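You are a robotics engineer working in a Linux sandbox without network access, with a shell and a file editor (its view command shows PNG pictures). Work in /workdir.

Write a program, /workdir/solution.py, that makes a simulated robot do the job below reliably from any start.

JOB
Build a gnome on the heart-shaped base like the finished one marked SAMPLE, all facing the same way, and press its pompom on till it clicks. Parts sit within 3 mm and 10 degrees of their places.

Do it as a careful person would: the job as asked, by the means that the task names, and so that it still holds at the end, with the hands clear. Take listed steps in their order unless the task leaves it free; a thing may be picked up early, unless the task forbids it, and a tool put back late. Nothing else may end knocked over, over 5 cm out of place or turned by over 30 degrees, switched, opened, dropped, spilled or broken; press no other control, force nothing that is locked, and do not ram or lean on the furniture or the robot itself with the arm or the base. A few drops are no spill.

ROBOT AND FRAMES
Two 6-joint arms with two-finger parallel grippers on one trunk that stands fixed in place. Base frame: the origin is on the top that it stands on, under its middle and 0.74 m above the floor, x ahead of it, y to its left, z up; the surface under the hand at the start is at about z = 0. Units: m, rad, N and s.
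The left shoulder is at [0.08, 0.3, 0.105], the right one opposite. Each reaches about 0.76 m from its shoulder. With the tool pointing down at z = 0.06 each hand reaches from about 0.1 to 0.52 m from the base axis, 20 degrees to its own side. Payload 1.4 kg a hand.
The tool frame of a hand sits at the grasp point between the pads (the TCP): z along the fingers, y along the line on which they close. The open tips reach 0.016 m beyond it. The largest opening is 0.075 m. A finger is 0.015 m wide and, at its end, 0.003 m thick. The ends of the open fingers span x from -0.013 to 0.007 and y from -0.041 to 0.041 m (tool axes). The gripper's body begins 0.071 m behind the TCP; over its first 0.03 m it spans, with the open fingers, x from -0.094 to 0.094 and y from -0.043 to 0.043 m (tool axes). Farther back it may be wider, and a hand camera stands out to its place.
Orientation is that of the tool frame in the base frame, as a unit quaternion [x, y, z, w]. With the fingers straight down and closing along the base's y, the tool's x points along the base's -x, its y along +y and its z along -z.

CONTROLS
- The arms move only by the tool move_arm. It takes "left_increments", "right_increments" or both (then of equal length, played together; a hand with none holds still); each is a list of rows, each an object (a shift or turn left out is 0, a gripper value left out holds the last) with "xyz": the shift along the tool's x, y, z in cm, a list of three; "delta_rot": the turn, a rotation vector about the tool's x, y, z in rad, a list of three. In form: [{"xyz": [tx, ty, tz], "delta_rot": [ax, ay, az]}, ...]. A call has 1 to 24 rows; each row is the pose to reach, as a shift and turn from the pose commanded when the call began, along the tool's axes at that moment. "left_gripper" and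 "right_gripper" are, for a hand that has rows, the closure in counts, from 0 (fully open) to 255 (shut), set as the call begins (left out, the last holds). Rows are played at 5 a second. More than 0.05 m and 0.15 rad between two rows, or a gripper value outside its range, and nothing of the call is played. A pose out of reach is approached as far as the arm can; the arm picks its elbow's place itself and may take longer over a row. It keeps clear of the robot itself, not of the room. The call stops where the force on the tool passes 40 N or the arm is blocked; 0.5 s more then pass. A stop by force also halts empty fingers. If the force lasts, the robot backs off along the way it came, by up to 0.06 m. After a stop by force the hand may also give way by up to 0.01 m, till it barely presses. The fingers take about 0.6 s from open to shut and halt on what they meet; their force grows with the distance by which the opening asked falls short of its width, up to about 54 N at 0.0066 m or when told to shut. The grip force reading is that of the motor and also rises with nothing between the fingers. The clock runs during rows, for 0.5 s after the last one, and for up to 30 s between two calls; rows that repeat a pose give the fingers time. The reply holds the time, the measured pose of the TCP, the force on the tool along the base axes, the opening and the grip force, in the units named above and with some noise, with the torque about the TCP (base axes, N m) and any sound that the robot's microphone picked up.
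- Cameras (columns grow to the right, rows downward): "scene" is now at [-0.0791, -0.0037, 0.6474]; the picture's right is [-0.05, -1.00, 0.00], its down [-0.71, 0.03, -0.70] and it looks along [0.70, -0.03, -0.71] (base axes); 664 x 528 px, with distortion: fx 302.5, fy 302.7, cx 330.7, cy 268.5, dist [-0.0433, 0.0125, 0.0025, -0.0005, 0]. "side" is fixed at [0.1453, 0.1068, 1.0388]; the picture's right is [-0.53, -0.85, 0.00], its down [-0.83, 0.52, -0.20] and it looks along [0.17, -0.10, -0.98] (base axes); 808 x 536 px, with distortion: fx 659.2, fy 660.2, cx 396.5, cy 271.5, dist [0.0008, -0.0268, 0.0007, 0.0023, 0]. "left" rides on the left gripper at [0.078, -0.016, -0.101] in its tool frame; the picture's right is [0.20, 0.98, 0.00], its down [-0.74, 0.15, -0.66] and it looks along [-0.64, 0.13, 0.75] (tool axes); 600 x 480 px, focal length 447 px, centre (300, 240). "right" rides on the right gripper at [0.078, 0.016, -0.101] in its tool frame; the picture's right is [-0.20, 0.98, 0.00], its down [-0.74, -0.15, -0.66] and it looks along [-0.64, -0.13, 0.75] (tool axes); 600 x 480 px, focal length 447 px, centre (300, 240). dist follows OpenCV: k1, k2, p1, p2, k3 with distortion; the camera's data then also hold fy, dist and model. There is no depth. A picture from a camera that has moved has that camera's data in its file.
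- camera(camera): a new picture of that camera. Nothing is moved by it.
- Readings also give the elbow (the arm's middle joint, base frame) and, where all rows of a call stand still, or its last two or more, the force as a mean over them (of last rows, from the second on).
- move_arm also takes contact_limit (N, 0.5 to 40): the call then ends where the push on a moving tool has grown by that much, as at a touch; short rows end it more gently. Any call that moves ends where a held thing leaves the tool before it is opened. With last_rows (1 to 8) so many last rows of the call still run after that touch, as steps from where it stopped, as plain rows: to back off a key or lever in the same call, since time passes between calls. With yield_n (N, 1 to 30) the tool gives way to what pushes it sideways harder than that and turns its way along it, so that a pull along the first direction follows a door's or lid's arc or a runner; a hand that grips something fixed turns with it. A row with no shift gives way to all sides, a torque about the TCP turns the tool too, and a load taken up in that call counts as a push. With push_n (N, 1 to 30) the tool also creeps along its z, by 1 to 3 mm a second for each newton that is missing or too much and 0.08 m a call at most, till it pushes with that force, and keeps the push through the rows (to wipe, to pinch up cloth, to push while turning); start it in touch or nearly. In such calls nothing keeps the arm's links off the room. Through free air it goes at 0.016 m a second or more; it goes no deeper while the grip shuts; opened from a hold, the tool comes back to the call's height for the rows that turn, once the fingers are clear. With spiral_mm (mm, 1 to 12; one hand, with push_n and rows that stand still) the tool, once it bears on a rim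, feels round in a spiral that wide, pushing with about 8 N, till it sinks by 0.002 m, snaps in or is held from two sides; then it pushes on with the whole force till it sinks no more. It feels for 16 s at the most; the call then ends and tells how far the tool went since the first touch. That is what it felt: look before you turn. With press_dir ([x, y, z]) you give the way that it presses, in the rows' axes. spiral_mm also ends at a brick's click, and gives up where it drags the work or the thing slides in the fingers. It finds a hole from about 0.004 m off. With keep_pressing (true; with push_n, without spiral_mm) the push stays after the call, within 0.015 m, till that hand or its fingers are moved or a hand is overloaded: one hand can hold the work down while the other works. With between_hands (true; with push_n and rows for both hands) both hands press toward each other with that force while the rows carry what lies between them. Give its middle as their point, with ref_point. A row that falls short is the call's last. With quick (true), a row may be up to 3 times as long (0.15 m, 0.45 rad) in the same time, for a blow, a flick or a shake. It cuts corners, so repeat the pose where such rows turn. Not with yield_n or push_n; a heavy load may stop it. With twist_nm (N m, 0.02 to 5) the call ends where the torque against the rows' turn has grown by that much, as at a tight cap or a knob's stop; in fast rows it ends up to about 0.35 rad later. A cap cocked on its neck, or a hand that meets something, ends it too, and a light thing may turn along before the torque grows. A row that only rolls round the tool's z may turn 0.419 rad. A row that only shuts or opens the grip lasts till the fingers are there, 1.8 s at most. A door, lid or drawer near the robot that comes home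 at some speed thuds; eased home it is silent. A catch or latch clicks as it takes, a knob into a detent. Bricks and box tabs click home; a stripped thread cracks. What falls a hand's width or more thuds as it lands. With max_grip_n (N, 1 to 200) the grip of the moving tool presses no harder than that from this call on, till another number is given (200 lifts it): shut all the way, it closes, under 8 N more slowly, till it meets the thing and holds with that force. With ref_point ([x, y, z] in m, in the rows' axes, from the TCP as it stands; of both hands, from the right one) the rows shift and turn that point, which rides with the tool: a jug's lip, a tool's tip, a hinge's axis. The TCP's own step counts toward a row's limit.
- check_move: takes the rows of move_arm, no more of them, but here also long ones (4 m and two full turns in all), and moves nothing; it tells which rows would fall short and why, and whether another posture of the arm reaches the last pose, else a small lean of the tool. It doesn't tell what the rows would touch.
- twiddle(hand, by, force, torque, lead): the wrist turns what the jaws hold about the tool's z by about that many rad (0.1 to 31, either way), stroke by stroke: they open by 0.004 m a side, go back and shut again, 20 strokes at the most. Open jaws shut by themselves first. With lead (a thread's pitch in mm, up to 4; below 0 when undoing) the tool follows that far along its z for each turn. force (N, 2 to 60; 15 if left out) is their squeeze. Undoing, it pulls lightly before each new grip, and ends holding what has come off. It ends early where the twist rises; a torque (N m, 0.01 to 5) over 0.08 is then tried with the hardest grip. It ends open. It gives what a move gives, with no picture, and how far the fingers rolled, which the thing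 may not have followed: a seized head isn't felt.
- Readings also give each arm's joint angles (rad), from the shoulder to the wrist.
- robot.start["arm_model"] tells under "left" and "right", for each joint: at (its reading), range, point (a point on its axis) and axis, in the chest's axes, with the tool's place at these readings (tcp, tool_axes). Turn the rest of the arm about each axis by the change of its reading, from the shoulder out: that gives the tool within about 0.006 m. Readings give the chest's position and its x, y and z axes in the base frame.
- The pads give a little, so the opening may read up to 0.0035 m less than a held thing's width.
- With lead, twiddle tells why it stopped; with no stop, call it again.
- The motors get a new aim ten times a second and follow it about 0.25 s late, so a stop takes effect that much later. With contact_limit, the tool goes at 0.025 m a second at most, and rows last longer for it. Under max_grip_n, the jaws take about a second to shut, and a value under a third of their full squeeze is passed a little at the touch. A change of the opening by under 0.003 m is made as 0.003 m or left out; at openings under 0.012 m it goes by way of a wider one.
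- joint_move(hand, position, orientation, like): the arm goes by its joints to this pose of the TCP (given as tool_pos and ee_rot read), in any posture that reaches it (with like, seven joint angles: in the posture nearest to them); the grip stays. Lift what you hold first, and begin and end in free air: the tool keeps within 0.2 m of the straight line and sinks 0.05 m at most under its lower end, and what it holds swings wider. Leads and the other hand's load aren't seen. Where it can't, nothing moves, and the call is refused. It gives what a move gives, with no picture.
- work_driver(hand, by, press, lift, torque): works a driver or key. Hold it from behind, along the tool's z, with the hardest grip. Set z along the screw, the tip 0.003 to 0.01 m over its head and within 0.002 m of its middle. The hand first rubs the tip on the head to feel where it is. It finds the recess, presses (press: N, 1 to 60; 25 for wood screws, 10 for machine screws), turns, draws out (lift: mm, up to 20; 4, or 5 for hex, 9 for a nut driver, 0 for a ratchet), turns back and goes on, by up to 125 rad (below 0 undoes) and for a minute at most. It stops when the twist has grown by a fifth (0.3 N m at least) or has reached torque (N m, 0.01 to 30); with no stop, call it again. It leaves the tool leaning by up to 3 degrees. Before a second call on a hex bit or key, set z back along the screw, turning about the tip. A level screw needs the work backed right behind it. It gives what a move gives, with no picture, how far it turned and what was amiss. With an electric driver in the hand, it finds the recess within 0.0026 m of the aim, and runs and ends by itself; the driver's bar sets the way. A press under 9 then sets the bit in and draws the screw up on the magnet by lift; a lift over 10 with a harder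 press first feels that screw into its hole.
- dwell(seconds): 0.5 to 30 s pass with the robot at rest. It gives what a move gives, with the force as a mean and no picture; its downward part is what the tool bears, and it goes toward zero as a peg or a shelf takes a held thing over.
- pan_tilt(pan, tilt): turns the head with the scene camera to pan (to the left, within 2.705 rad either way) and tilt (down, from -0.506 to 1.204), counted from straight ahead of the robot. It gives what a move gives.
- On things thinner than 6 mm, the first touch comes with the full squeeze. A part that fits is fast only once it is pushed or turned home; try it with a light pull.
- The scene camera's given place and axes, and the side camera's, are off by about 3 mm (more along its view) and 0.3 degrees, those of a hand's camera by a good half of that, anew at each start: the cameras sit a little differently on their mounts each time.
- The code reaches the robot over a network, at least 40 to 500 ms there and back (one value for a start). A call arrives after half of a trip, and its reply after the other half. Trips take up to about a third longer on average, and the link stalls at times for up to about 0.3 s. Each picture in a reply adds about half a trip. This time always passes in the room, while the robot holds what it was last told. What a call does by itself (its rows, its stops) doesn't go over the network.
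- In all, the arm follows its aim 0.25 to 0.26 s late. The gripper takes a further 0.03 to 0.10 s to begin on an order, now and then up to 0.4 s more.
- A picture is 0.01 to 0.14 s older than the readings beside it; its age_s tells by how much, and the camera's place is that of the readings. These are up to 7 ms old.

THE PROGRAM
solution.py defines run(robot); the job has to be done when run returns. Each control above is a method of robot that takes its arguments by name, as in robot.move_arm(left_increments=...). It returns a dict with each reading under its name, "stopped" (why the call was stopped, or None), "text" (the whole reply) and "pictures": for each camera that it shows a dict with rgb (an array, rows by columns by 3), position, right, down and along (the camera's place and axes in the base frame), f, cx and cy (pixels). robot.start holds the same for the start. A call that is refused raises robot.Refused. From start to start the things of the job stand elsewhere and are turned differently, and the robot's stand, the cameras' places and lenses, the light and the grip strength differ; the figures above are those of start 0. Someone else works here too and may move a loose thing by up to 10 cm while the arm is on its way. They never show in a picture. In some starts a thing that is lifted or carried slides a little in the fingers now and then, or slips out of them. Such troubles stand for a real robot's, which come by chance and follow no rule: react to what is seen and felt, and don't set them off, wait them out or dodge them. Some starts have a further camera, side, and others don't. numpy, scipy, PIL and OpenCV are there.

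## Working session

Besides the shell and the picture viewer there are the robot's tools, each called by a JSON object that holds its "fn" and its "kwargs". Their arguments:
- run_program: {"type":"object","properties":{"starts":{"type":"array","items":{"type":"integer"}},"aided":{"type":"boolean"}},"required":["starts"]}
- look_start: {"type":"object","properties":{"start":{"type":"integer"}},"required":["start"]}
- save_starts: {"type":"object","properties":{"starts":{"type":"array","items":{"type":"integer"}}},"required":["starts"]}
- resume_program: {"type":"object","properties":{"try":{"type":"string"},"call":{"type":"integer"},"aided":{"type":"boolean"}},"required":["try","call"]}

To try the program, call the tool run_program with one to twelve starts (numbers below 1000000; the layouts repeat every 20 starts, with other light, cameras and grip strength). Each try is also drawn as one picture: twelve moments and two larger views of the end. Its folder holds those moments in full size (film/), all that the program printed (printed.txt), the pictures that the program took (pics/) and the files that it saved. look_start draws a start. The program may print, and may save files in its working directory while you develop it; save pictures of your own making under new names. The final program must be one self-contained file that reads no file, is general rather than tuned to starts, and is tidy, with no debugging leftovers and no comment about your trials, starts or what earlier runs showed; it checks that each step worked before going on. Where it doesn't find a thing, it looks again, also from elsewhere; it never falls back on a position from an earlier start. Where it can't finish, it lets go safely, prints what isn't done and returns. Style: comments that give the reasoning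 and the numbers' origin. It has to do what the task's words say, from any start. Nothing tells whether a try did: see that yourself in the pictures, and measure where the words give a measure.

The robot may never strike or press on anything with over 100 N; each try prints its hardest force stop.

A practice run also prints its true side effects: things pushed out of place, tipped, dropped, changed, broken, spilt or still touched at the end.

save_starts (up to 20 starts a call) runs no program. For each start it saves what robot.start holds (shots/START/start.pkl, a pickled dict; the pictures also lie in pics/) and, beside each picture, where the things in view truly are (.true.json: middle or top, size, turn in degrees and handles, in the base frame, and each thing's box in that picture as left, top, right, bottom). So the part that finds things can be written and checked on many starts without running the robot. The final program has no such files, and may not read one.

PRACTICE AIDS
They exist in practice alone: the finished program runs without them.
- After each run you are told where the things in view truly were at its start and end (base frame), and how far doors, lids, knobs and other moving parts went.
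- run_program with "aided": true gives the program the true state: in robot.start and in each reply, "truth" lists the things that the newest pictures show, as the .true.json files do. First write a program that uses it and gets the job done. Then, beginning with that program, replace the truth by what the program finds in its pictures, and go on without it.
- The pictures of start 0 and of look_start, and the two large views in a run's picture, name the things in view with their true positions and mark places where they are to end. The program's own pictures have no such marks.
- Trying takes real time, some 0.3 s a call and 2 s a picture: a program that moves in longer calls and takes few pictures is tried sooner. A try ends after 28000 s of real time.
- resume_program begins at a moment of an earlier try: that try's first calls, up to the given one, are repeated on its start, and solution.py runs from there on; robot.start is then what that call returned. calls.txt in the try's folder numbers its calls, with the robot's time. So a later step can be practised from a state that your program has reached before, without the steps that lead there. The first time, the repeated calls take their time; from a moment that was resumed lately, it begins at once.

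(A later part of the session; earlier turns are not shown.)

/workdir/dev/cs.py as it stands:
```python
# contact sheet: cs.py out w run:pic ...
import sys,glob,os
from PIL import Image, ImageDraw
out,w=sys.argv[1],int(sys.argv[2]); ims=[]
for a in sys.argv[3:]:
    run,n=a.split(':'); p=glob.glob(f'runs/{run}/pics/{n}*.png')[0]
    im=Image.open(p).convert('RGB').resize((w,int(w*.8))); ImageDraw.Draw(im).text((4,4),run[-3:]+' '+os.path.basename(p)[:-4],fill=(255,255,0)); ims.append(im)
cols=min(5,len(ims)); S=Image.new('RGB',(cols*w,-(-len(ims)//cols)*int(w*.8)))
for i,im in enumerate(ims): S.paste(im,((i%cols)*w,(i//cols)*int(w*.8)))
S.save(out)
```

View /tmp/a.png

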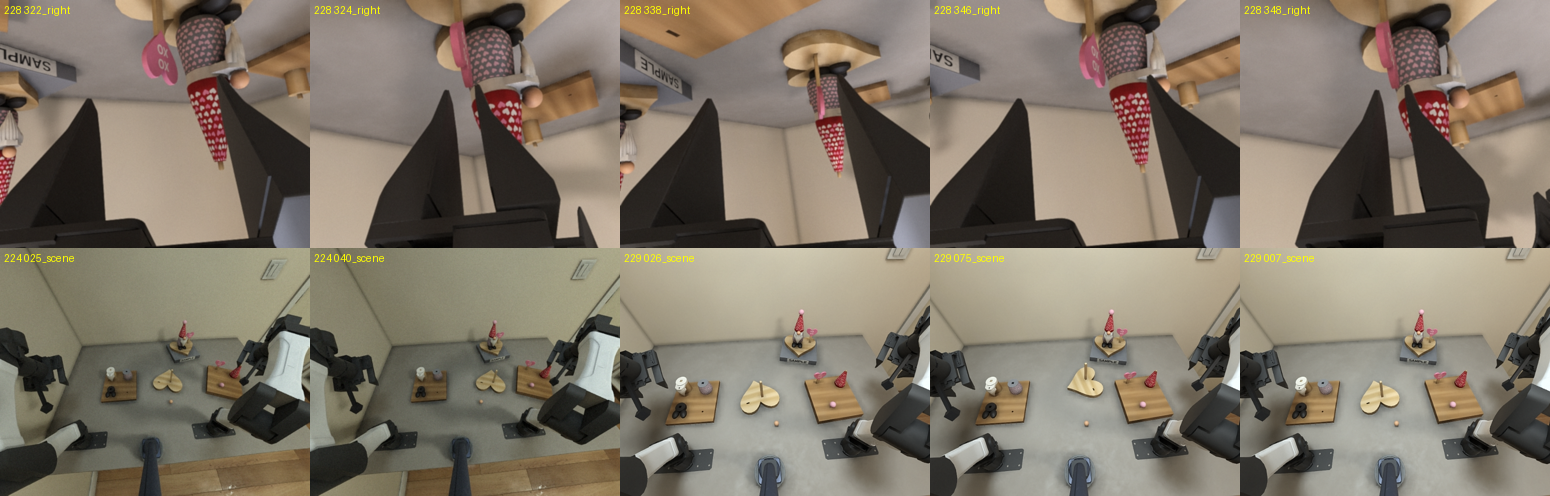

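```bash
cd /workdir && a=063_start229; b=063_start224; python3 dev/cs.py /tmp/a.png 300 $a:051 $a:055 $a:062 $a:064 $a:066 $b:029 $b:032 063_start223:033 063_start223:064 063_start223:077 063_start226:289 063_start226:312 063_start226:372 063_start221:103 063_start222:214; ls runs/063_start223/pics | grep png | awk -F_ '$1>20 && $1<66' | sed 's/.png//' | tr '\n' ' '
```

```text
022_left 025_left 029_left 033_scene 036_left 039_left 043_scene 047_right 050_right 056_left 058_left 064_scene 
```

View /tmp/a.png

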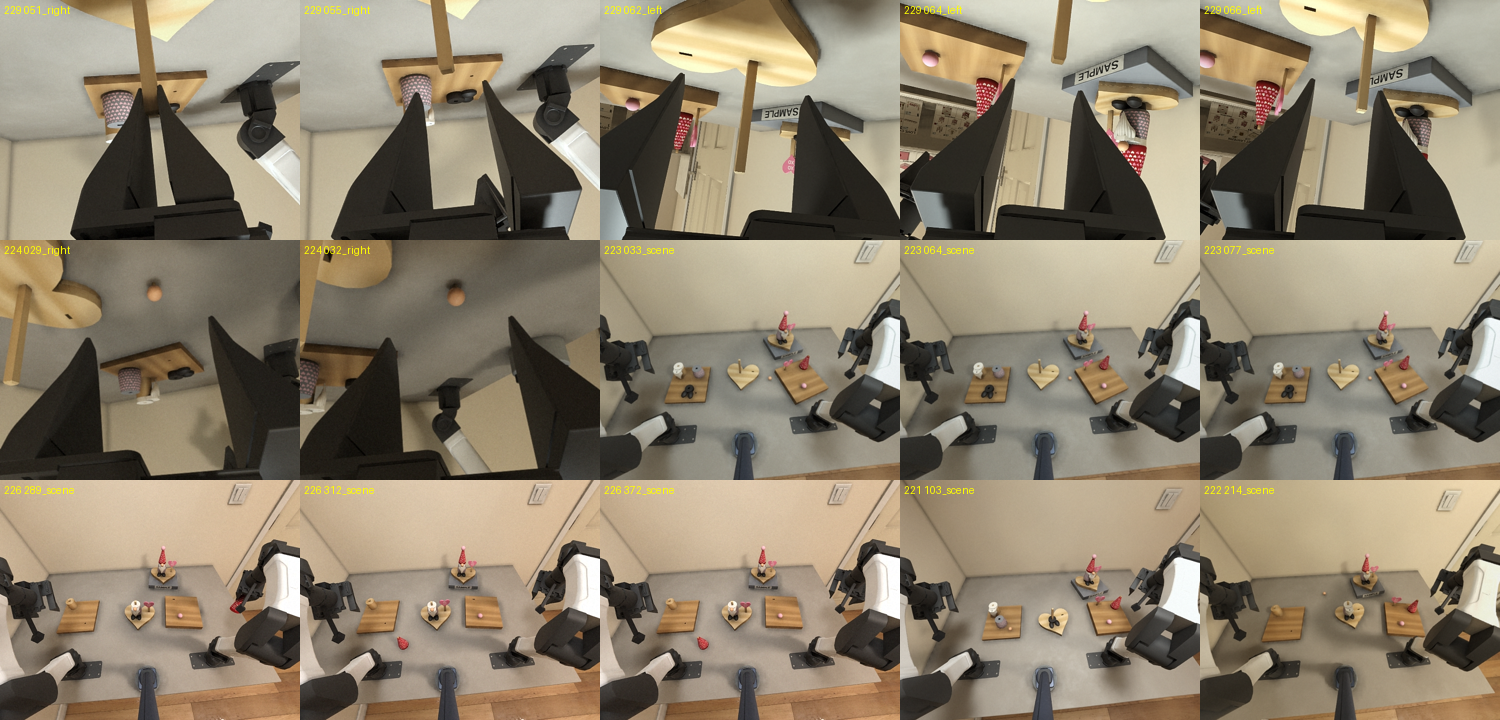

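```bash
cd /workdir && md5sum solution.py && ls src dev bak | head -150 && wc -l src/*.py solution.py
```

```text
c37413b350ddb89c8ba904186f1e1d49  solution.py
bak:
final_063.py
src028
src035
src037
src038
src045
src048
src049
src053
src055
src057
src061

dev:
a1.py
a2.py
a3.py
a4.py
a5.py
a6.py
a7.py
bd.pkl
bd2.pkl
c1.py
c2.py
c3.py
c4.py
c5.py
c6.py
c7.py
cal.pkl
cams.pkl
crop.py
cs.py
dr.py
e1.py
e10.py
e11.py
e2.py
e3.py
e4.py
e5.py
e6.py
e7.py
e8.py
e9.py
ev.sh
final.py
first.py
ho0.pkl
ho1.pkl
ho2.pkl
hook.py
kin0.py
lag.pkl
lagdata.py
lg.sh
lib0.py
lies.pkl
m1.py
m2.py
mk.py
mont.py
mv.py
mvs.py
off.py
ov.py
p.py
par_left.pkl
par_right.pkl
r1.py
reach.py
recall.py
refit.py
rp.py
s_a.py
s_big.py
s_drop.py
s_lean.py
s_lean2.py
s_on.py
s_probe.py
shape.py
shape2.py
sheet.py
slides.py
sm.py
t1.py
t10.py
t11.py
t12.py
t13.py
t14.py
t15.py
t16.py
t17.py
t18.py
t19.py
t2.py
t20.py
t21.py
t22.py
t23.py
t24.py
t25.py
t26.py
t27.py
t28.py
t29.py
t3.py
t30.py
t31.py
t32.py
t33.py
t34.py
t35.py
t36.py
t37.py
t38.py
t4.py
t40.py
t41.py
t42.py
t43.py
t44.py
t45.py
t46.py
t47.py
t48.py
t5.py
t50.py
t51.py
t52.py
t53.py
t54.py
t55.py
t56.py
t57.py
t58.py
t59.py
t6.py
t60.py
t61.py
t62.py
t63.py
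t64.py
t65.py
t66.py
t67.py
    12 src/00_header.py
   137 src/10_geometry.py
    86 src/20_kinematics.py
   108 src/30_solids.py
   114 src/40_models.py
   219 src/50_edges.py
   321 src/55_belief.py
   164 src/60_search.py
   112 src/65_fallen.py
   140 src/70_room.py
   230 src/75_arms.py
   311 src/80_plans.py
   175 src/82_regrip.py
   243 src/84_lookout.py
   346 src/85_builder.py
    13 src/90_run.py
  2731 solution.py
  5462 total
```

```bash
cd /workdir && cat src/84_lookout.py
```

```text
# ---------------------------------------------------------------- looking

# How far a thing may be off without notice: sliding in the fingers, standing free, or seated.
SLIDE = sigmas(3, 5)
NUDGE = sigmas((4, 4, 0.1), (0.05, 0.05, 4))
RATTLE = sigmas((0.4, 0.4, 4), (1, 1, 2))
# Pan and tilt of the head. The first view holds the whole table; the others are for looking again.
HEAD_VIEWS = ((-0.08, 0.9), (-0.5, 0.95), (0.35, 0.95), (0, 1.15), (-0.1, 0.7))
# Where the parked arms hide the table from the head.
BLIND_PATCHES = np.array([(0.2, -0.56, 0), (0.08, -0.56, 0), (0.35, -0.58, 0), (0.2, 0.44, 0)])


class Lookout:
    """Keeps the belief true by the cameras, and finds what is not where it was."""

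    def __init__(self, robot):
        self.robot, self.belief = robot, Belief(robot.start)
        self.arms = Arms(robot, self.belief)
        self.latest = {hand: Picture(robot.start["pictures"][hand]) for hand in SIDE}
        self.head_view, self.first_colours, self.acquainted, self.vain_searches = None, None, False, 0
        # Parts that are in place, that have yet to be seen again, and that were not where they should be.
        self.seated, self.unsure, self.lost = set(), set(SEAT), set()

    def picture(self, camera):
        return Picture(self.robot.camera(camera=camera)["pictures"][camera])

    def leeway(self, name):
        if name in self.seated:
            return RATTLE
        return SLIDE if self.belief.parent[name] in SIDE or name in self.belief.fallen else NUDGE

    def look(self, hand, *wanted):
        """Learn from a hand's camera. Gives the things that it shows where they are now believed."""
        belief, camera = self.belief, hand + " camera"
        picture = self.latest[hand] = self.picture(hand)
        if not belief.held(hand):
            belief.see(picture, camera, hand + " fingers")
        leeways = {name: self.leeway(name) for name in belief.things() if name != "stray"}
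        seen = belief.see_all(picture, camera, leeways, wanted)
        self.unsure -= seen
        return seen

    def view(self, hand, name):
        return View(self.latest[hand], self.belief.pose(hand + " camera"), self.belief.screens(name))

    def expect(self, hand, name):
        if name not in self.look(hand, name):
            self.lost.add(name)
            raise Trouble(f"the {hand} camera doesn't show the {name} where it should be")

    def watch(self, hand, names, focus, besides=(), others=(), near=None):
        """Bring an empty hand's camera to a view of some things, if possible one close to the posture `near`."""
        belief = self.belief
        near, room = belief.q[hand] if near is None else near, Room(belief, hand)
        views = viewpoints(belief, self.latest[hand], hand, names, focus, besides, others)
        views.sort(key=lambda view: 3 * room.sweep(view[1], near) - view[0])
        return any(self.arms.travel(hand, q, FULL_OPENING) for _, q in views[:6])

    def look_round(self, name, focus, count, besides=()):
        """Look at a thing from one new side after another. Yields the hand whose camera has just looked."""
        belief = self.belief
        hands = sorted((hand for hand in SIDE if not belief.held(hand)), key=lambda hand: norm(focus - arm_foot(hand)))
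        for _ in range(count):
            hand = next((hand for hand in hands if self.watch(hand, [name], focus, besides)), None)
            if hand is None:
                return
            self.look(hand, name)
            besides = [*besides, belief.pose(hand + " camera")[:3, 3]]
            yield hand

    def head_pictures(self):
        """Pictures from the head in one view after another, with the arms out of the way."""
        for view in HEAD_VIEWS:
            for hand in SIDE:
                self.arms.park(hand)
            if view != self.head_view:
                self.robot.pan_tilt(pan=view[0], tilt=view[1])
            picture = self.picture("scene")
            if view != self.head_view:
                self.belief.place("scene camera", None, picture.told, sigmas(4, 0.35))
            self.head_view = view
            yield picture

    def search(self, picture, camera, name):
        """After a search in vain the colours may be farther off."""
        before = self.first_colours.get(self.head_view) if name in SEAT and camera == "scene camera" else None
        return Search(self.belief, picture, camera, name, 1.4 ** (self.vain_searches % 3), before)

    def locate(self, picture, name):
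        """Find a board, the base or the sample in the head's picture: where it was, or else anywhere."""
        belief = self.belief
        if name in belief.local and belief.see(picture, "scene camera", name, NUDGE):
            return True
        T = self.search(picture, "scene camera", name).best()
        if T is None:
            return False
        for part, (board, spot) in STOCK.items():
            if board == name and name not in belief.local:
                belief.place(part, board, offset(spot), sigmas((1, 1, 0.2), (0.1, 0.1, 1)))
        belief.sight(name, "scene camera", T, sigmas((3, 3, 0.2), (0.05, 0.05, 4)))
        belief.see(picture, "scene camera", name)
        return True

    def survey(self):
        belief, missing = self.belief, FIXTURES
        for picture in self.head_pictures():
            missing = [name for name in missing if not self.locate(picture, name)]
            if self.first_colours is None and "beard board" not in missing:
                belief.wall = find_wall(belief, picture)
                self.first_colours = {self.head_view: self.search(picture, "scene camera", "base").colours}
            if not missing:
                return
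        self.vain_searches += 1
        raise Trouble(f"the {' and the '.join(missing)} can't be found")

    def acquaint(self):
        """Show each hand's camera some large things, from which the errors of its arm are first learnt."""
        for hand, names in (("left", ["beard board", "body", "shoes"]), ("right", ["hat board", "hat", "pompom"]),
                            ("right", ["sample"])):
            if self.watch(hand, names, self.belief.pose(names[0])[:3, 3] + 0.03 * UP):
                self.expect(hand, names[0])
        self.acquainted = True

    def sits(self, name):
        """Whether a part is in its place. The job allows 3 mm and 10 degrees; a ball's lean hardly shows."""
        T, centre = inv(seat_of(self.belief, name)) @ self.belief.pose(name), BALL_HEIGHT.get(name, 0) * MM * UP
        return (norm(put(T, centre) - centre) < 2.8 * MM and tilt_of(T) < (20 if name in BALL_HEIGHT else 8) * DEG
                and (name in ROUND or abs(yaw_of(T)) < 8 * DEG))

    def review(self):
        """Look at each part that is in doubt, from a second side if need be, and find those that are lost."""
        for name in SEAT:
            if name in self.unsure - self.lost:
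                focus = put(self.belief.pose(name), CORES[name][0])
                if not any(name not in self.unsure for _ in self.look_round(name, focus, 2)):
                    self.lost.add(name)
        for name in SEAT:
            if name in self.lost:
                self.find(name)

    def sightings(self, name, poses):
        """Lines of sight (from, to) along which something has a part's colour; the hands look behind things."""
        belief = self.belief
        for picture in self.head_pictures():
            search = self.search(picture, "scene camera", name)
            spots = search.blobs(poses)
            # In its stock or its place a part hardly stands out from what holds it, so those are tried in any case.
            spots[1:1] = [put(T, CORES[name][0]) for T in poses]
            yield from ((search.eye[:3, 3], spot) for spot in spots)
        for thing in FIXTURES:
            for hand in self.look_round(thing, belief.pose(thing)[:3, 3], 2):
                yield from self.glimpse(hand, name, poses)
        for patch in BLIND_PATCHES:
            belief.place("stray", None, pose(p=patch), np.zeros(6))
            for hand in self.look_round("stray", patch, 1):
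                yield from self.glimpse(hand, name, poses)

    def glimpse(self, hand, name, poses):
        """The best such line, if any, in a hand's latest picture."""
        search = self.search(self.latest[hand], hand + " camera", name)
        return [(search.eye[:3, 3], spot) for spot in search.blobs(poses)[:1]]

    def find(self, name):
        """Find a lost part, however it lies. It may also have dropped back into its stock, or into its place."""
        belief, tried = self.belief, []
        belief.remove(name)
        self.seated.discard(name)
        poses = [belief.pose(parent) @ offset(spot) for parent, spot in (STOCK[name], SEAT[name])
                 if parent in self.seated or parent in FIXTURES]
        for origin, spot in self.sightings(name, poses):
            if all(norm(spot - other) > 0.02 for other in tried):
                tried.append(spot)
                if self.identify(name, origin, spot, poses):
                    self.lost.discard(name)
                    self.unsure.discard(name)
                    return
        self.vain_searches += 1
        raise Trouble(f"the {name} can't be found")

    def identify(self, name, origin, spot, poses, follow_up=True):
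        """Look closely at something seen along a line. If it is the part, learn how it lies."""
        belief, views, glimpses = self.belief, [], []
        belief.place("stray", None, pose(p=spot - 0.012 * UP), np.zeros(6))
        for hand in self.look_round("stray", spot, 3, [origin]):
            views.append(self.view(hand, "stray"))
            glimpses += self.glimpse(hand, name, poses)
            if len(views) > 1:
                quality, fits = how_it_lies(belief, name, origin, spot, views, poses)
                # The best of so many false fits comes to 0.4. One that is only a little better needs the third view.
                if quality > (0.58 if len(views) == 2 else 0.47):
                    break
        else:
            # From afar only a bit of the part may have shown; two close views may agree on where it really is.
            agreed = [one for one, other in combinations(glimpses, 2)
                      if follow_up and norm(one[1] - other[1]) < 0.04 and norm(one[1] - spot) > 0.02]
            return any(self.identify(name, *line, poses, False) for line in agreed[:1])
        belief.remove("stray")
        if name in ("body", "hat"):
            # They have no front to be seen, so they are taken to have turned as little as may be.
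            spin = standing(0, 0, 0, yaw_of(inv(fits[-1]) @ belief.last_known[name]))
            fits = [T @ spin for T in fits]
        belief.place(name, hand + " camera", inv(views[-1].eye) @ fits[-1], sigmas(1, 2))
        belief.hang(name, None)
        belief.fallen.add(name)
        if name in SPINS:
            belief.suspect(name)
            belief.spins[name] += sum(spin_evidence(name, T, view) for T, view in zip(fits, views))
            self.decide(name)
        # A flat part's height matters to the grip, and what it lies on tells that best.
        points = put(belief.pose(name), np.vstack([piece.points for piece in belief.model(name)]))
        afloat = (points[:, 2] - ground(belief, points[:, :2])).min()
        belief.local[name] = shifted(belief.local[name], -afloat * (abs(afloat) < 0.002) * UP)
        return True

    def decide(self, name, margin=SURE):
        """Settle a part's spin if the evidence on it is clear."""
        spin, lead = likeliest_spin(name, self.belief.spins[name])
        if lead >= margin:
            self.belief.respin(name, spin)
        return lead >= margin

    def examine(self, name):
        """Show a held part to the other hand's camera, from side after side, till its spin is clear."""
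        belief, holder = self.belief, self.belief.root(name)
        watcher = OTHER[holder]
        for count in range(6):
            posture, tool = showing(belief, self.latest[watcher], name)
            if posture is None:
                break
            self.arms.meet(holder, posture, tool, FULL_OPENING)
            # The holder's own camera has always the same view.
            for hand in (watcher,) if count else (holder, watcher):
                if name in self.look(hand, name):
                    belief.spins[name] += spin_evidence(name, belief.pose(name), self.view(hand, name))
            if self.decide(name):
                break
        # What never shows lies under a finger; the likeliest spin then says so.
        if name in belief.spins:
            self.decide(name, 0)
        self.look(watcher, name)
        self.arms.park(watcher)
```

```bash
cd /workdir && grep -n "def straighten_stake" -r src && grep -n "def stake_leans" -r src
```

```text
src/85_builder.py:237:    def straighten_stake(self):
src/85_builder.py:233:    def stake_leans(self):
```

```bash
cd /workdir && cat src/85_builder.py src/90_run.py src/00_header.py
```

```text
# ---------------------------------------------------------------- the job

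# Newtons. The parts are hard, and two pads at this squeeze bear the 25 N that the pompom may take.
GRIP_FORCE = 40


class Builder(Lookout):
    """Sets the parts in their order. After trouble it withdraws, looks everything over and goes on from there."""

    def __init__(self, robot):
        super().__init__(robot)
        # For a hand that is closing in on something or passing it on, the shift that takes it clear.
        self.ways_out = {}
        self.straightenings = 0

    def grasp(self, name, plan, stages):
        """Close a hand on a thing, looking again at each stage of the way in."""
        belief, arms, hand = self.belief, self.arms, plan.hand
        self.ways_out[hand] = belief.pose(name)[:3, :3] @ plan.away * LIFT
        for back in stages:
            self.expect(hand, name)
            arms.glide(hand, tool_for(belief, name, plan, back))
        self.expect(hand, name)
        # A small part leaves less of the pads to spare, and so wants 0.6 mm where a large one takes 1.2 mm.
        target, within = tool_for(belief, name, plan), np.clip(plan.grip.width / 0.035, 0.6, 1.2)
        arms.settle(hand, hand, target, np.diag(1 / sigmas(within, 1.5)))
        if norm(twist_to(target, belief.pose(hand))[:3]) > 0.005:
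            raise Trouble(f"the {hand} hand can't be brought to the {name}")
        width = arms.shut(hand, GRIP_FORCE)
        # The opening may read up to 3.5 mm short.
        if abs(width - plan.grip.width) > min(0.004, 0.6 * plan.grip.width):
            self.lost.add(name)
            raise Trouble(f"the {hand} hand closed on {width / MM:.0f} mm, not on the {name}")
        del self.ways_out[hand]
        belief.hang(name, hand)
        belief.loosen(name, sigmas((0.4, 0.8, 0.4), 1))

    def take(self, name, plan):
        """Take hold of a thing where it stands or lies."""
        belief, arms, hand = self.belief, self.arms, plan.hand

        def posture(back):
            return belief.joints_for(hand, tool_for(belief, name, plan, back))

        if Room(belief, OTHER[hand], other_q=posture(LIFT)).clearance([belief.q[OTHER[hand]]])[0] < 0.06:
            arms.park(OTHER[hand])
        if self.watch(hand, [name], put(belief.pose(name), MODELS[name][0].middle), near=posture(LIFT)):
            self.expect(hand, name)
        arms.go(hand, posture(LIFT), plan.opening, [posture(0)])
        self.grasp(name, plan, (HEADROOM, 0.005))

    def release(self, name, hand, parent):
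        arms, width = self.arms, self.belief.width(hand)
        self.belief.hang(name, parent)
        if name == "stake" and parent:
            # On its foot of 4 mm it topples at the least jerk. So the grip is eased off,
            # and the jaws then pause close beside it while it stops rocking.
            arms.shut(hand, 3)
            arms.open(hand, width + 0.0018)
            arms.open(hand, opening_for(width, BESIDE_GNOME), max_grip_n=GRIP_FORCE)
        else:
            arms.open(hand, opening_for(width))
        arms.rise(hand, 0.03)

    def turn_base(self, yaw):
        """Turn the base by its post, sliding it on the table, as far toward a yaw as there is room for."""
        belief, arms = self.belief, self.arms
        for _ in range(5):
            turn = wrap(yaw - yaw_of(belief.pose("base")))
            plan, shift = plan_base(belief, turn) if abs(turn) > 3 * DEG else (None, None)
            if plan is None:
                return
            self.take("base", plan)
            hand, start, grip = plan.hand, belief.pose("base"), inv(belief.local["base"])
            # Drawn up by 6 mm, the soft arm takes most of the base's weight, so that it slides and doesn't tip.
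            poses = sweep_of(shifted(start, 0.006 * UP), shift, plan.turn, 3 + int(abs(plan.turn) / 0.08))
            arms.follow(hand, [T @ grip for T in [poses[0], *poses]], free=False)
            self.look(hand, "base")
            level_pose = standing(*belief.pose("base")[:2, 3], -MM, yaw_of(start) + plan.turn)
            arms.glide(hand, level_pose @ inv(belief.local["base"]), 0.003, free=False)
            self.release("base", hand, None)
            belief.stand("base", 0, sigmas((1.5, 1.5, 0.2), (0.05, 0.05, 1)))
            self.expect(hand, "base")

    def pick(self, name, plan):
        belief = self.belief
        self.take(name, plan)
        # A part that is stuck on its way down has to come right off again.
        miss = twist_to(belief.pose(name), seat_of(belief, name))
        stuck = HANDLING[name].entry + HEADROOM - miss[2] if norm(miss[:2]) < 0.008 else 0
        self.arms.rise(plan.hand, max(LIFT, stuck))
        self.expect(plan.hand, name)

    def hand_over(self, name, plan):
        belief, arms, giver = self.belief, self.arms, OTHER[plan.hand]
        arms.meet(giver, plan.meeting, inv(belief.pose(giver)) @ tool_for(belief, name, plan, RUN_IN), plan.opening)
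        self.expect(giver, name)
        self.ways_out[giver] = np.zeros(3)
        self.grasp(name, plan, (LIFT, HEADROOM, 0.008))
        self.ways_out[plan.hand], self.ways_out[giver] = np.zeros(3), -RUN_IN * belief.pose(giver)[:3, 2]
        arms.open(giver, opening_for(belief.width(giver), SNUG))
        arms.shift(giver, self.ways_out[giver])
        self.ways_out.clear()
        self.expect(plan.hand, name)
        arms.park(giver)

    def fetch(self, name):
        """Get a part into a hand by a grip that can set it, and give the plan for that."""
        belief = self.belief
        for _ in range(7):
            holder, plan = belief.root(name), plan_for(belief, name)
            # These two have their holes underneath, out of sight, so after a fall those are looked at last thing.
            if holder and plan and name in belief.fallen & {"hat", "pompom"}:
                belief.suspect(name)
            if holder and name in belief.spins:
                self.examine(name)
                plan = plan_for(belief, name)
            if holder and plan:
                return plan
            plan = plan or plan_regrip(belief, name)
            if plan is None:
                break
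            if holder:
                self.hand_over(name, plan)
            else:
                self.pick(name, plan)
        # It is laid down if it is held, and found anew; and every posture gets another chance.
        self.lost.add(name)
        belief.barred.clear()
        raise Trouble(f"no grip reaches the {name} and its place")

    def inspect(self, name, hand):
        """Look with both hands' cameras at a part and the thing that takes it."""
        wanted = {name, SEAT[name][0]}
        missing = wanted - self.look(hand, *wanted) - self.look(OTHER[hand], *wanted)
        if missing:
            self.lost |= missing & {name}
            self.unsure |= missing & self.seated
            raise Trouble(f"neither hand's camera shows the {' and the '.join(missing)}")

    def enter(self, name, hand, place):
        """Bring a part's hole over its post, or its peg over its hole, and feel whether it goes in.

        The stroke is made by the shoulder alone: that is nearly upright, and the only line that the arm keeps exactly.
        """
        belief, arms = self.belief, self.arms
        entry, play, _ = HANDLING[name]

        def sunk():
            return twist_to(place(entry), belief.pose(name))[2]

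        # After a failure it is tried round about, in case the pictures mislead a little.
        for aside in np.vstack([[0, 0], [0, 0], circle(0.6, corners=6)[[0, 3, 1, 4, 2, 5]], circle(1.2, corners=6)]):
            for again in range(5):
                stroke = belief.joint_effects(hand, name)[:, 1]
                gauge = np.diag(1 / np.r_[0.5 * np.array(play), sigmas(2, 1.3)[2:]]) @ both(place(0)[:3, :3].T)
                gauge[:2, 2] -= gauge[:2, :2] @ stroke[:2] / stroke[2]
                hover = nudged(place(entry) @ pose(p=[*(aside * play), 0]), stroke / stroke[2] * 0.004)
                if again and abs(gauge @ twist_to(hover, belief.pose(name))).max() < 1.3:
                    break
                arms.settle(hand, name, hover, gauge)
                self.inspect(name, hand)
            if abs(gauge @ twist_to(hover, belief.pose(name))).max() > 6:
                raise Trouble(f"the {name} can't be brought over its place")
            start = belief.q[hand]
            # Where it lands on the rim instead, the millimetres too many press with some 0.6 N each.
            for depth in (0.0055, 0.009):
                if sunk() < 0.003:
                    arms.nudge(hand, (sunk() - depth) / stroke[2] * np.eye(6)[1], free=False)
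            belief.loosen("base", sigmas((0.2, 0.2, 0), (0, 0, 0.2)))
            belief.loosen(name, sigmas(0.1, 0.2))
            self.inspect(name, hand)
            if sunk() > 0.002:
                return
            arms.nudge(hand, (start - belief.q[hand]) * np.eye(6)[1])
        if name in ROUND:
            belief.suspect(name)
        raise Trouble(f"the {name} doesn't go in")

    def insert(self, name, plan):
        """Set a held part in its place, while the other hand's camera watches from the side."""
        belief, arms, hand, entry = self.belief, self.arms, plan.hand, HANDLING[name].entry

        def place(height):
            return shifted(seat_of(belief, name, plan.turn), height * UP)

        def tool(height):
            return place(height) @ inv(belief.local[name])

        def miss(height):
            return twist_to(belief.pose(name), place(height))

        low, arms.clicked = belief.joints_for(hand, tool(0)), False
        arms.go(hand, belief.joints_for(hand, tool(entry + HEADROOM)), then=[low])
        hovering = belief.supposing(postures={hand: belief.joints_for(hand, tool(entry))})
        own_eye = hovering.pose(hand + " camera")[:3, 3]
        if not self.watch(OTHER[hand], [name, SEAT[name][0]], place(entry)[:3, 3], [own_eye], [low]):
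            belief.barred.append((hand, low))
            raise Trouble(f"the {OTHER[hand]} hand can't watch the {name} being set")
        self.inspect(name, hand)
        arms.glide(hand, tool(entry + 0.007), 0.006)
        self.inspect(name, hand)
        self.enter(name, hand, place)
        drop = lowest_release(Room(belief, hand, touching=[name], loaded=False), tool(0), entry) or 0
        while miss(drop)[2] > 0.002:
            before = miss(drop)[2]
            arms.glide(hand, tool(drop + max(0, before - 0.025)), 0.006, free=before > 0.025)
            if before - miss(drop)[2] < min(0.5 * before, 0.008):
                break
        belief.loosen("base", sigmas((1, 1, 0), (0, 0, 1)))
        self.inspect(name, hand)
        if name == "pompom":
            self.press(hand)
        self.release(name, hand, "base")
        belief.place(name, "base", inv(belief.pose("base")) @ place(0), sigmas((0.3, 0.3, 0.2), (0.3, 0.3, 2)))
        belief.loosen("base", sigmas((1, 1, 0), (0, 0, 1)))
        self.seated.add(name)
        self.inspect(name, hand)
        if name != "pompom" and not self.sits(name):
            self.seated.remove(name)
            raise Trouble(f"the {name} hasn't gone home")

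    def press(self, hand):
        """Press the pompom on, harder step by step, till it clicks. Such a fit takes 5 to 25 N."""
        arms, start = self.arms, self.belief.q[hand]
        for force in range(4, 36, 3):
            if not arms.clicked:
                arms.bear(hand, "pompom", start, force)
        arms.bear(hand, "pompom", start, 0)
        if not arms.clicked:
            raise Trouble("the pompom doesn't click")

    def stake_leans(self):
        """The slot's play lets the stake topple by 4 degrees, which takes its middle 3 mm out of place."""
        return "stake" in self.seated and tilt_of(self.belief.local["stake"]) > 2 * DEG

    def straighten_stake(self):
        """Take a leaning stake by its heart and, leaving it in its slot, stand it upright on its flat foot."""
        belief = self.belief
        while self.stake_leans() and self.straightenings < 5 and not any(belief.held(hand) for hand in SIDE):
            plan = plan_straightening(belief)
            if plan is None:
                return
            self.straightenings += 1
            self.take("stake", plan)
            self.seated.remove("stake")
            self.arms.glide(plan.hand, seat_of(belief, "stake") @ inv(belief.local["stake"]), 0.003, free=False)
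            self.release("stake", plan.hand, "base")
            belief.place("stake", "base", offset(SEAT["stake"][1]), sigmas((0.3, 0.3, 0.2), (3, 0.5, 2)))
            belief.loosen("base", sigmas((1, 1, 0), (0, 0, 1)))
            self.seated.add("stake")
            self.expect(plan.hand, "stake")

    def lay_down(self, hand):
        """Let go of a part just over a free spot of the table."""
        name, T = self.belief.held(hand), free_spot(self.belief, hand)
        self.arms.go(hand, self.belief.joints_for(hand, shifted(T, LIFT * UP)))
        self.arms.glide(hand, T, free=False)
        self.release(name, hand, None)
        self.lost.add(name)

    def withdraw(self):
        """After trouble: keep a part that is still held, let go of all else, and go back out and up."""
        belief, arms, passing = self.belief, self.arms, len(self.ways_out) > 1
        for hand in SIDE:
            name = belief.held(hand)
            if name == "base":
                belief.hang(name, None)
                belief.stand(name, 0, NUDGE)
            elif name == "pompom" and arms.clicked:
                belief.hang(name, "base")
                self.seated.add(name)
            elif name and arms.shut(hand, GRIP_FORCE) < 0.002:
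                # It may have upset other parts in its fall.
                belief.remove(name)
                self.lost.add(name)
                self.unsure |= set(SEAT) - (self.seated - UNTHREADED)
            if not belief.held(hand) and belief.opening[hand] < 0.07:
                arms.open(hand, opening_for(belief.width(hand), SNUG))
            if hand in self.ways_out:
                arms.shift(hand, self.ways_out.pop(hand))
        # The arm with more room goes first, and so makes room for the other.
        for hand in sorted(SIDE, key=lambda hand: -Room(belief, hand).clearance([belief.q[hand]])[0]):
            if not (passing or arms.is_parked(hand)):
                arms.rise(hand, headroom(belief, hand), 0.015)
                arms.travel(hand, parked(hand))

    def work(self):
        """Go on with the job from wherever it stands."""
        belief = self.belief
        self.withdraw()
        belief.remove("stray")
        self.survey()
        if not self.acquainted:
            self.acquaint()
        # The survey has found the fixtures anew, and a pompom that has clicked is fast.
        self.lost -= {*FIXTURES, *self.seated & {"pompom"}}
        for hand in SIDE:
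            if belief.held(hand) in self.lost:
                self.lay_down(hand)
        self.review()
        for name in SEAT:
            if name not in self.seated and name != "pompom" and not belief.root(name) and self.sits(name):
                belief.hang(name, "base")
                self.seated.add(name)
            if name not in self.seated:
                early = {belief.held(hand) for hand in SIDE} - {None, name}
                if early:
                    self.lost |= early
                    raise Trouble(f"the {name} has to be set before the {' and the '.join(early)}")
                if "hat" not in self.seated:
                    self.turn_base(best_yaw(belief, name))
                self.straighten_stake()
                self.insert(name, self.fetch(name))
        # The parts that the post doesn't hold are checked once more.
        self.unsure |= UNTHREADED
        self.review()
        loose = {name for name in UNTHREADED if not self.sits(name)}
        self.seated = self.seated - UNTHREADED | UNTHREADED - loose
        if loose:
            raise Trouble(f"the {' and the '.join(loose)} must be set again")
        self.straighten_stake()
        for hand in SIDE:
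            self.arms.park(hand)

    def build(self):
        """Work till the gnome is done, or till eight troubles have come with no part gained. Gives the last trouble."""
        troubles = []
        while troubles.count(len(self.seated)) < 8 and len(troubles) < 30:
            try:
                return self.work()
            # Whatever has gone wrong, a refused call too, the cure is the same: withdraw and look again.
            except Exception as trouble:
                troubles.append(len(self.seated))
                last = trouble
        return last

    def leave(self):
        """Lay down what is still held and take the hands away, as far as each of those steps works."""
        with suppress(Exception):
            self.withdraw()
        for hand in SIDE:
            with suppress(Exception):
                if self.belief.held(hand):
                    self.lay_down(hand)
                self.arms.park(hand)


def run(robot):
    builder = Builder(robot)
    trouble = builder.build()
    if trouble is None:
        print("The gnome is built and its pompom has clicked.")
        if builder.stake_leans():
            print("Not done: the stake still leans in its slot.")
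    else:
        builder.leave()
        missing = [name for name in SEAT if name not in builder.seated]
        print(f"Stopped because {trouble}. Not done: {', '.join(missing) or 'the last check'}.")
"""Builds the gnome on its heart-shaped base, like the sample, and presses its pompom on.

The arms' readings are off by millimetres and degrees, while the parts fit with under a millimetre of play.
So everything is done by sight: models of the parts are fitted to the edges in each picture, and one Kalman
filter learns from these fits both where the things are and how each arm errs. One hand carries a part
while the other hand's camera watches it from the side.

The base is first turned by its post to face as the sample does. Then come shoes, body, beard, nose, stake,
hat and pompom. Each grip and each fit is checked. A part that has been moved or has fallen is looked for,
picked up as it lies and, if need be, passed from hand to hand until it can be set.
"""
```

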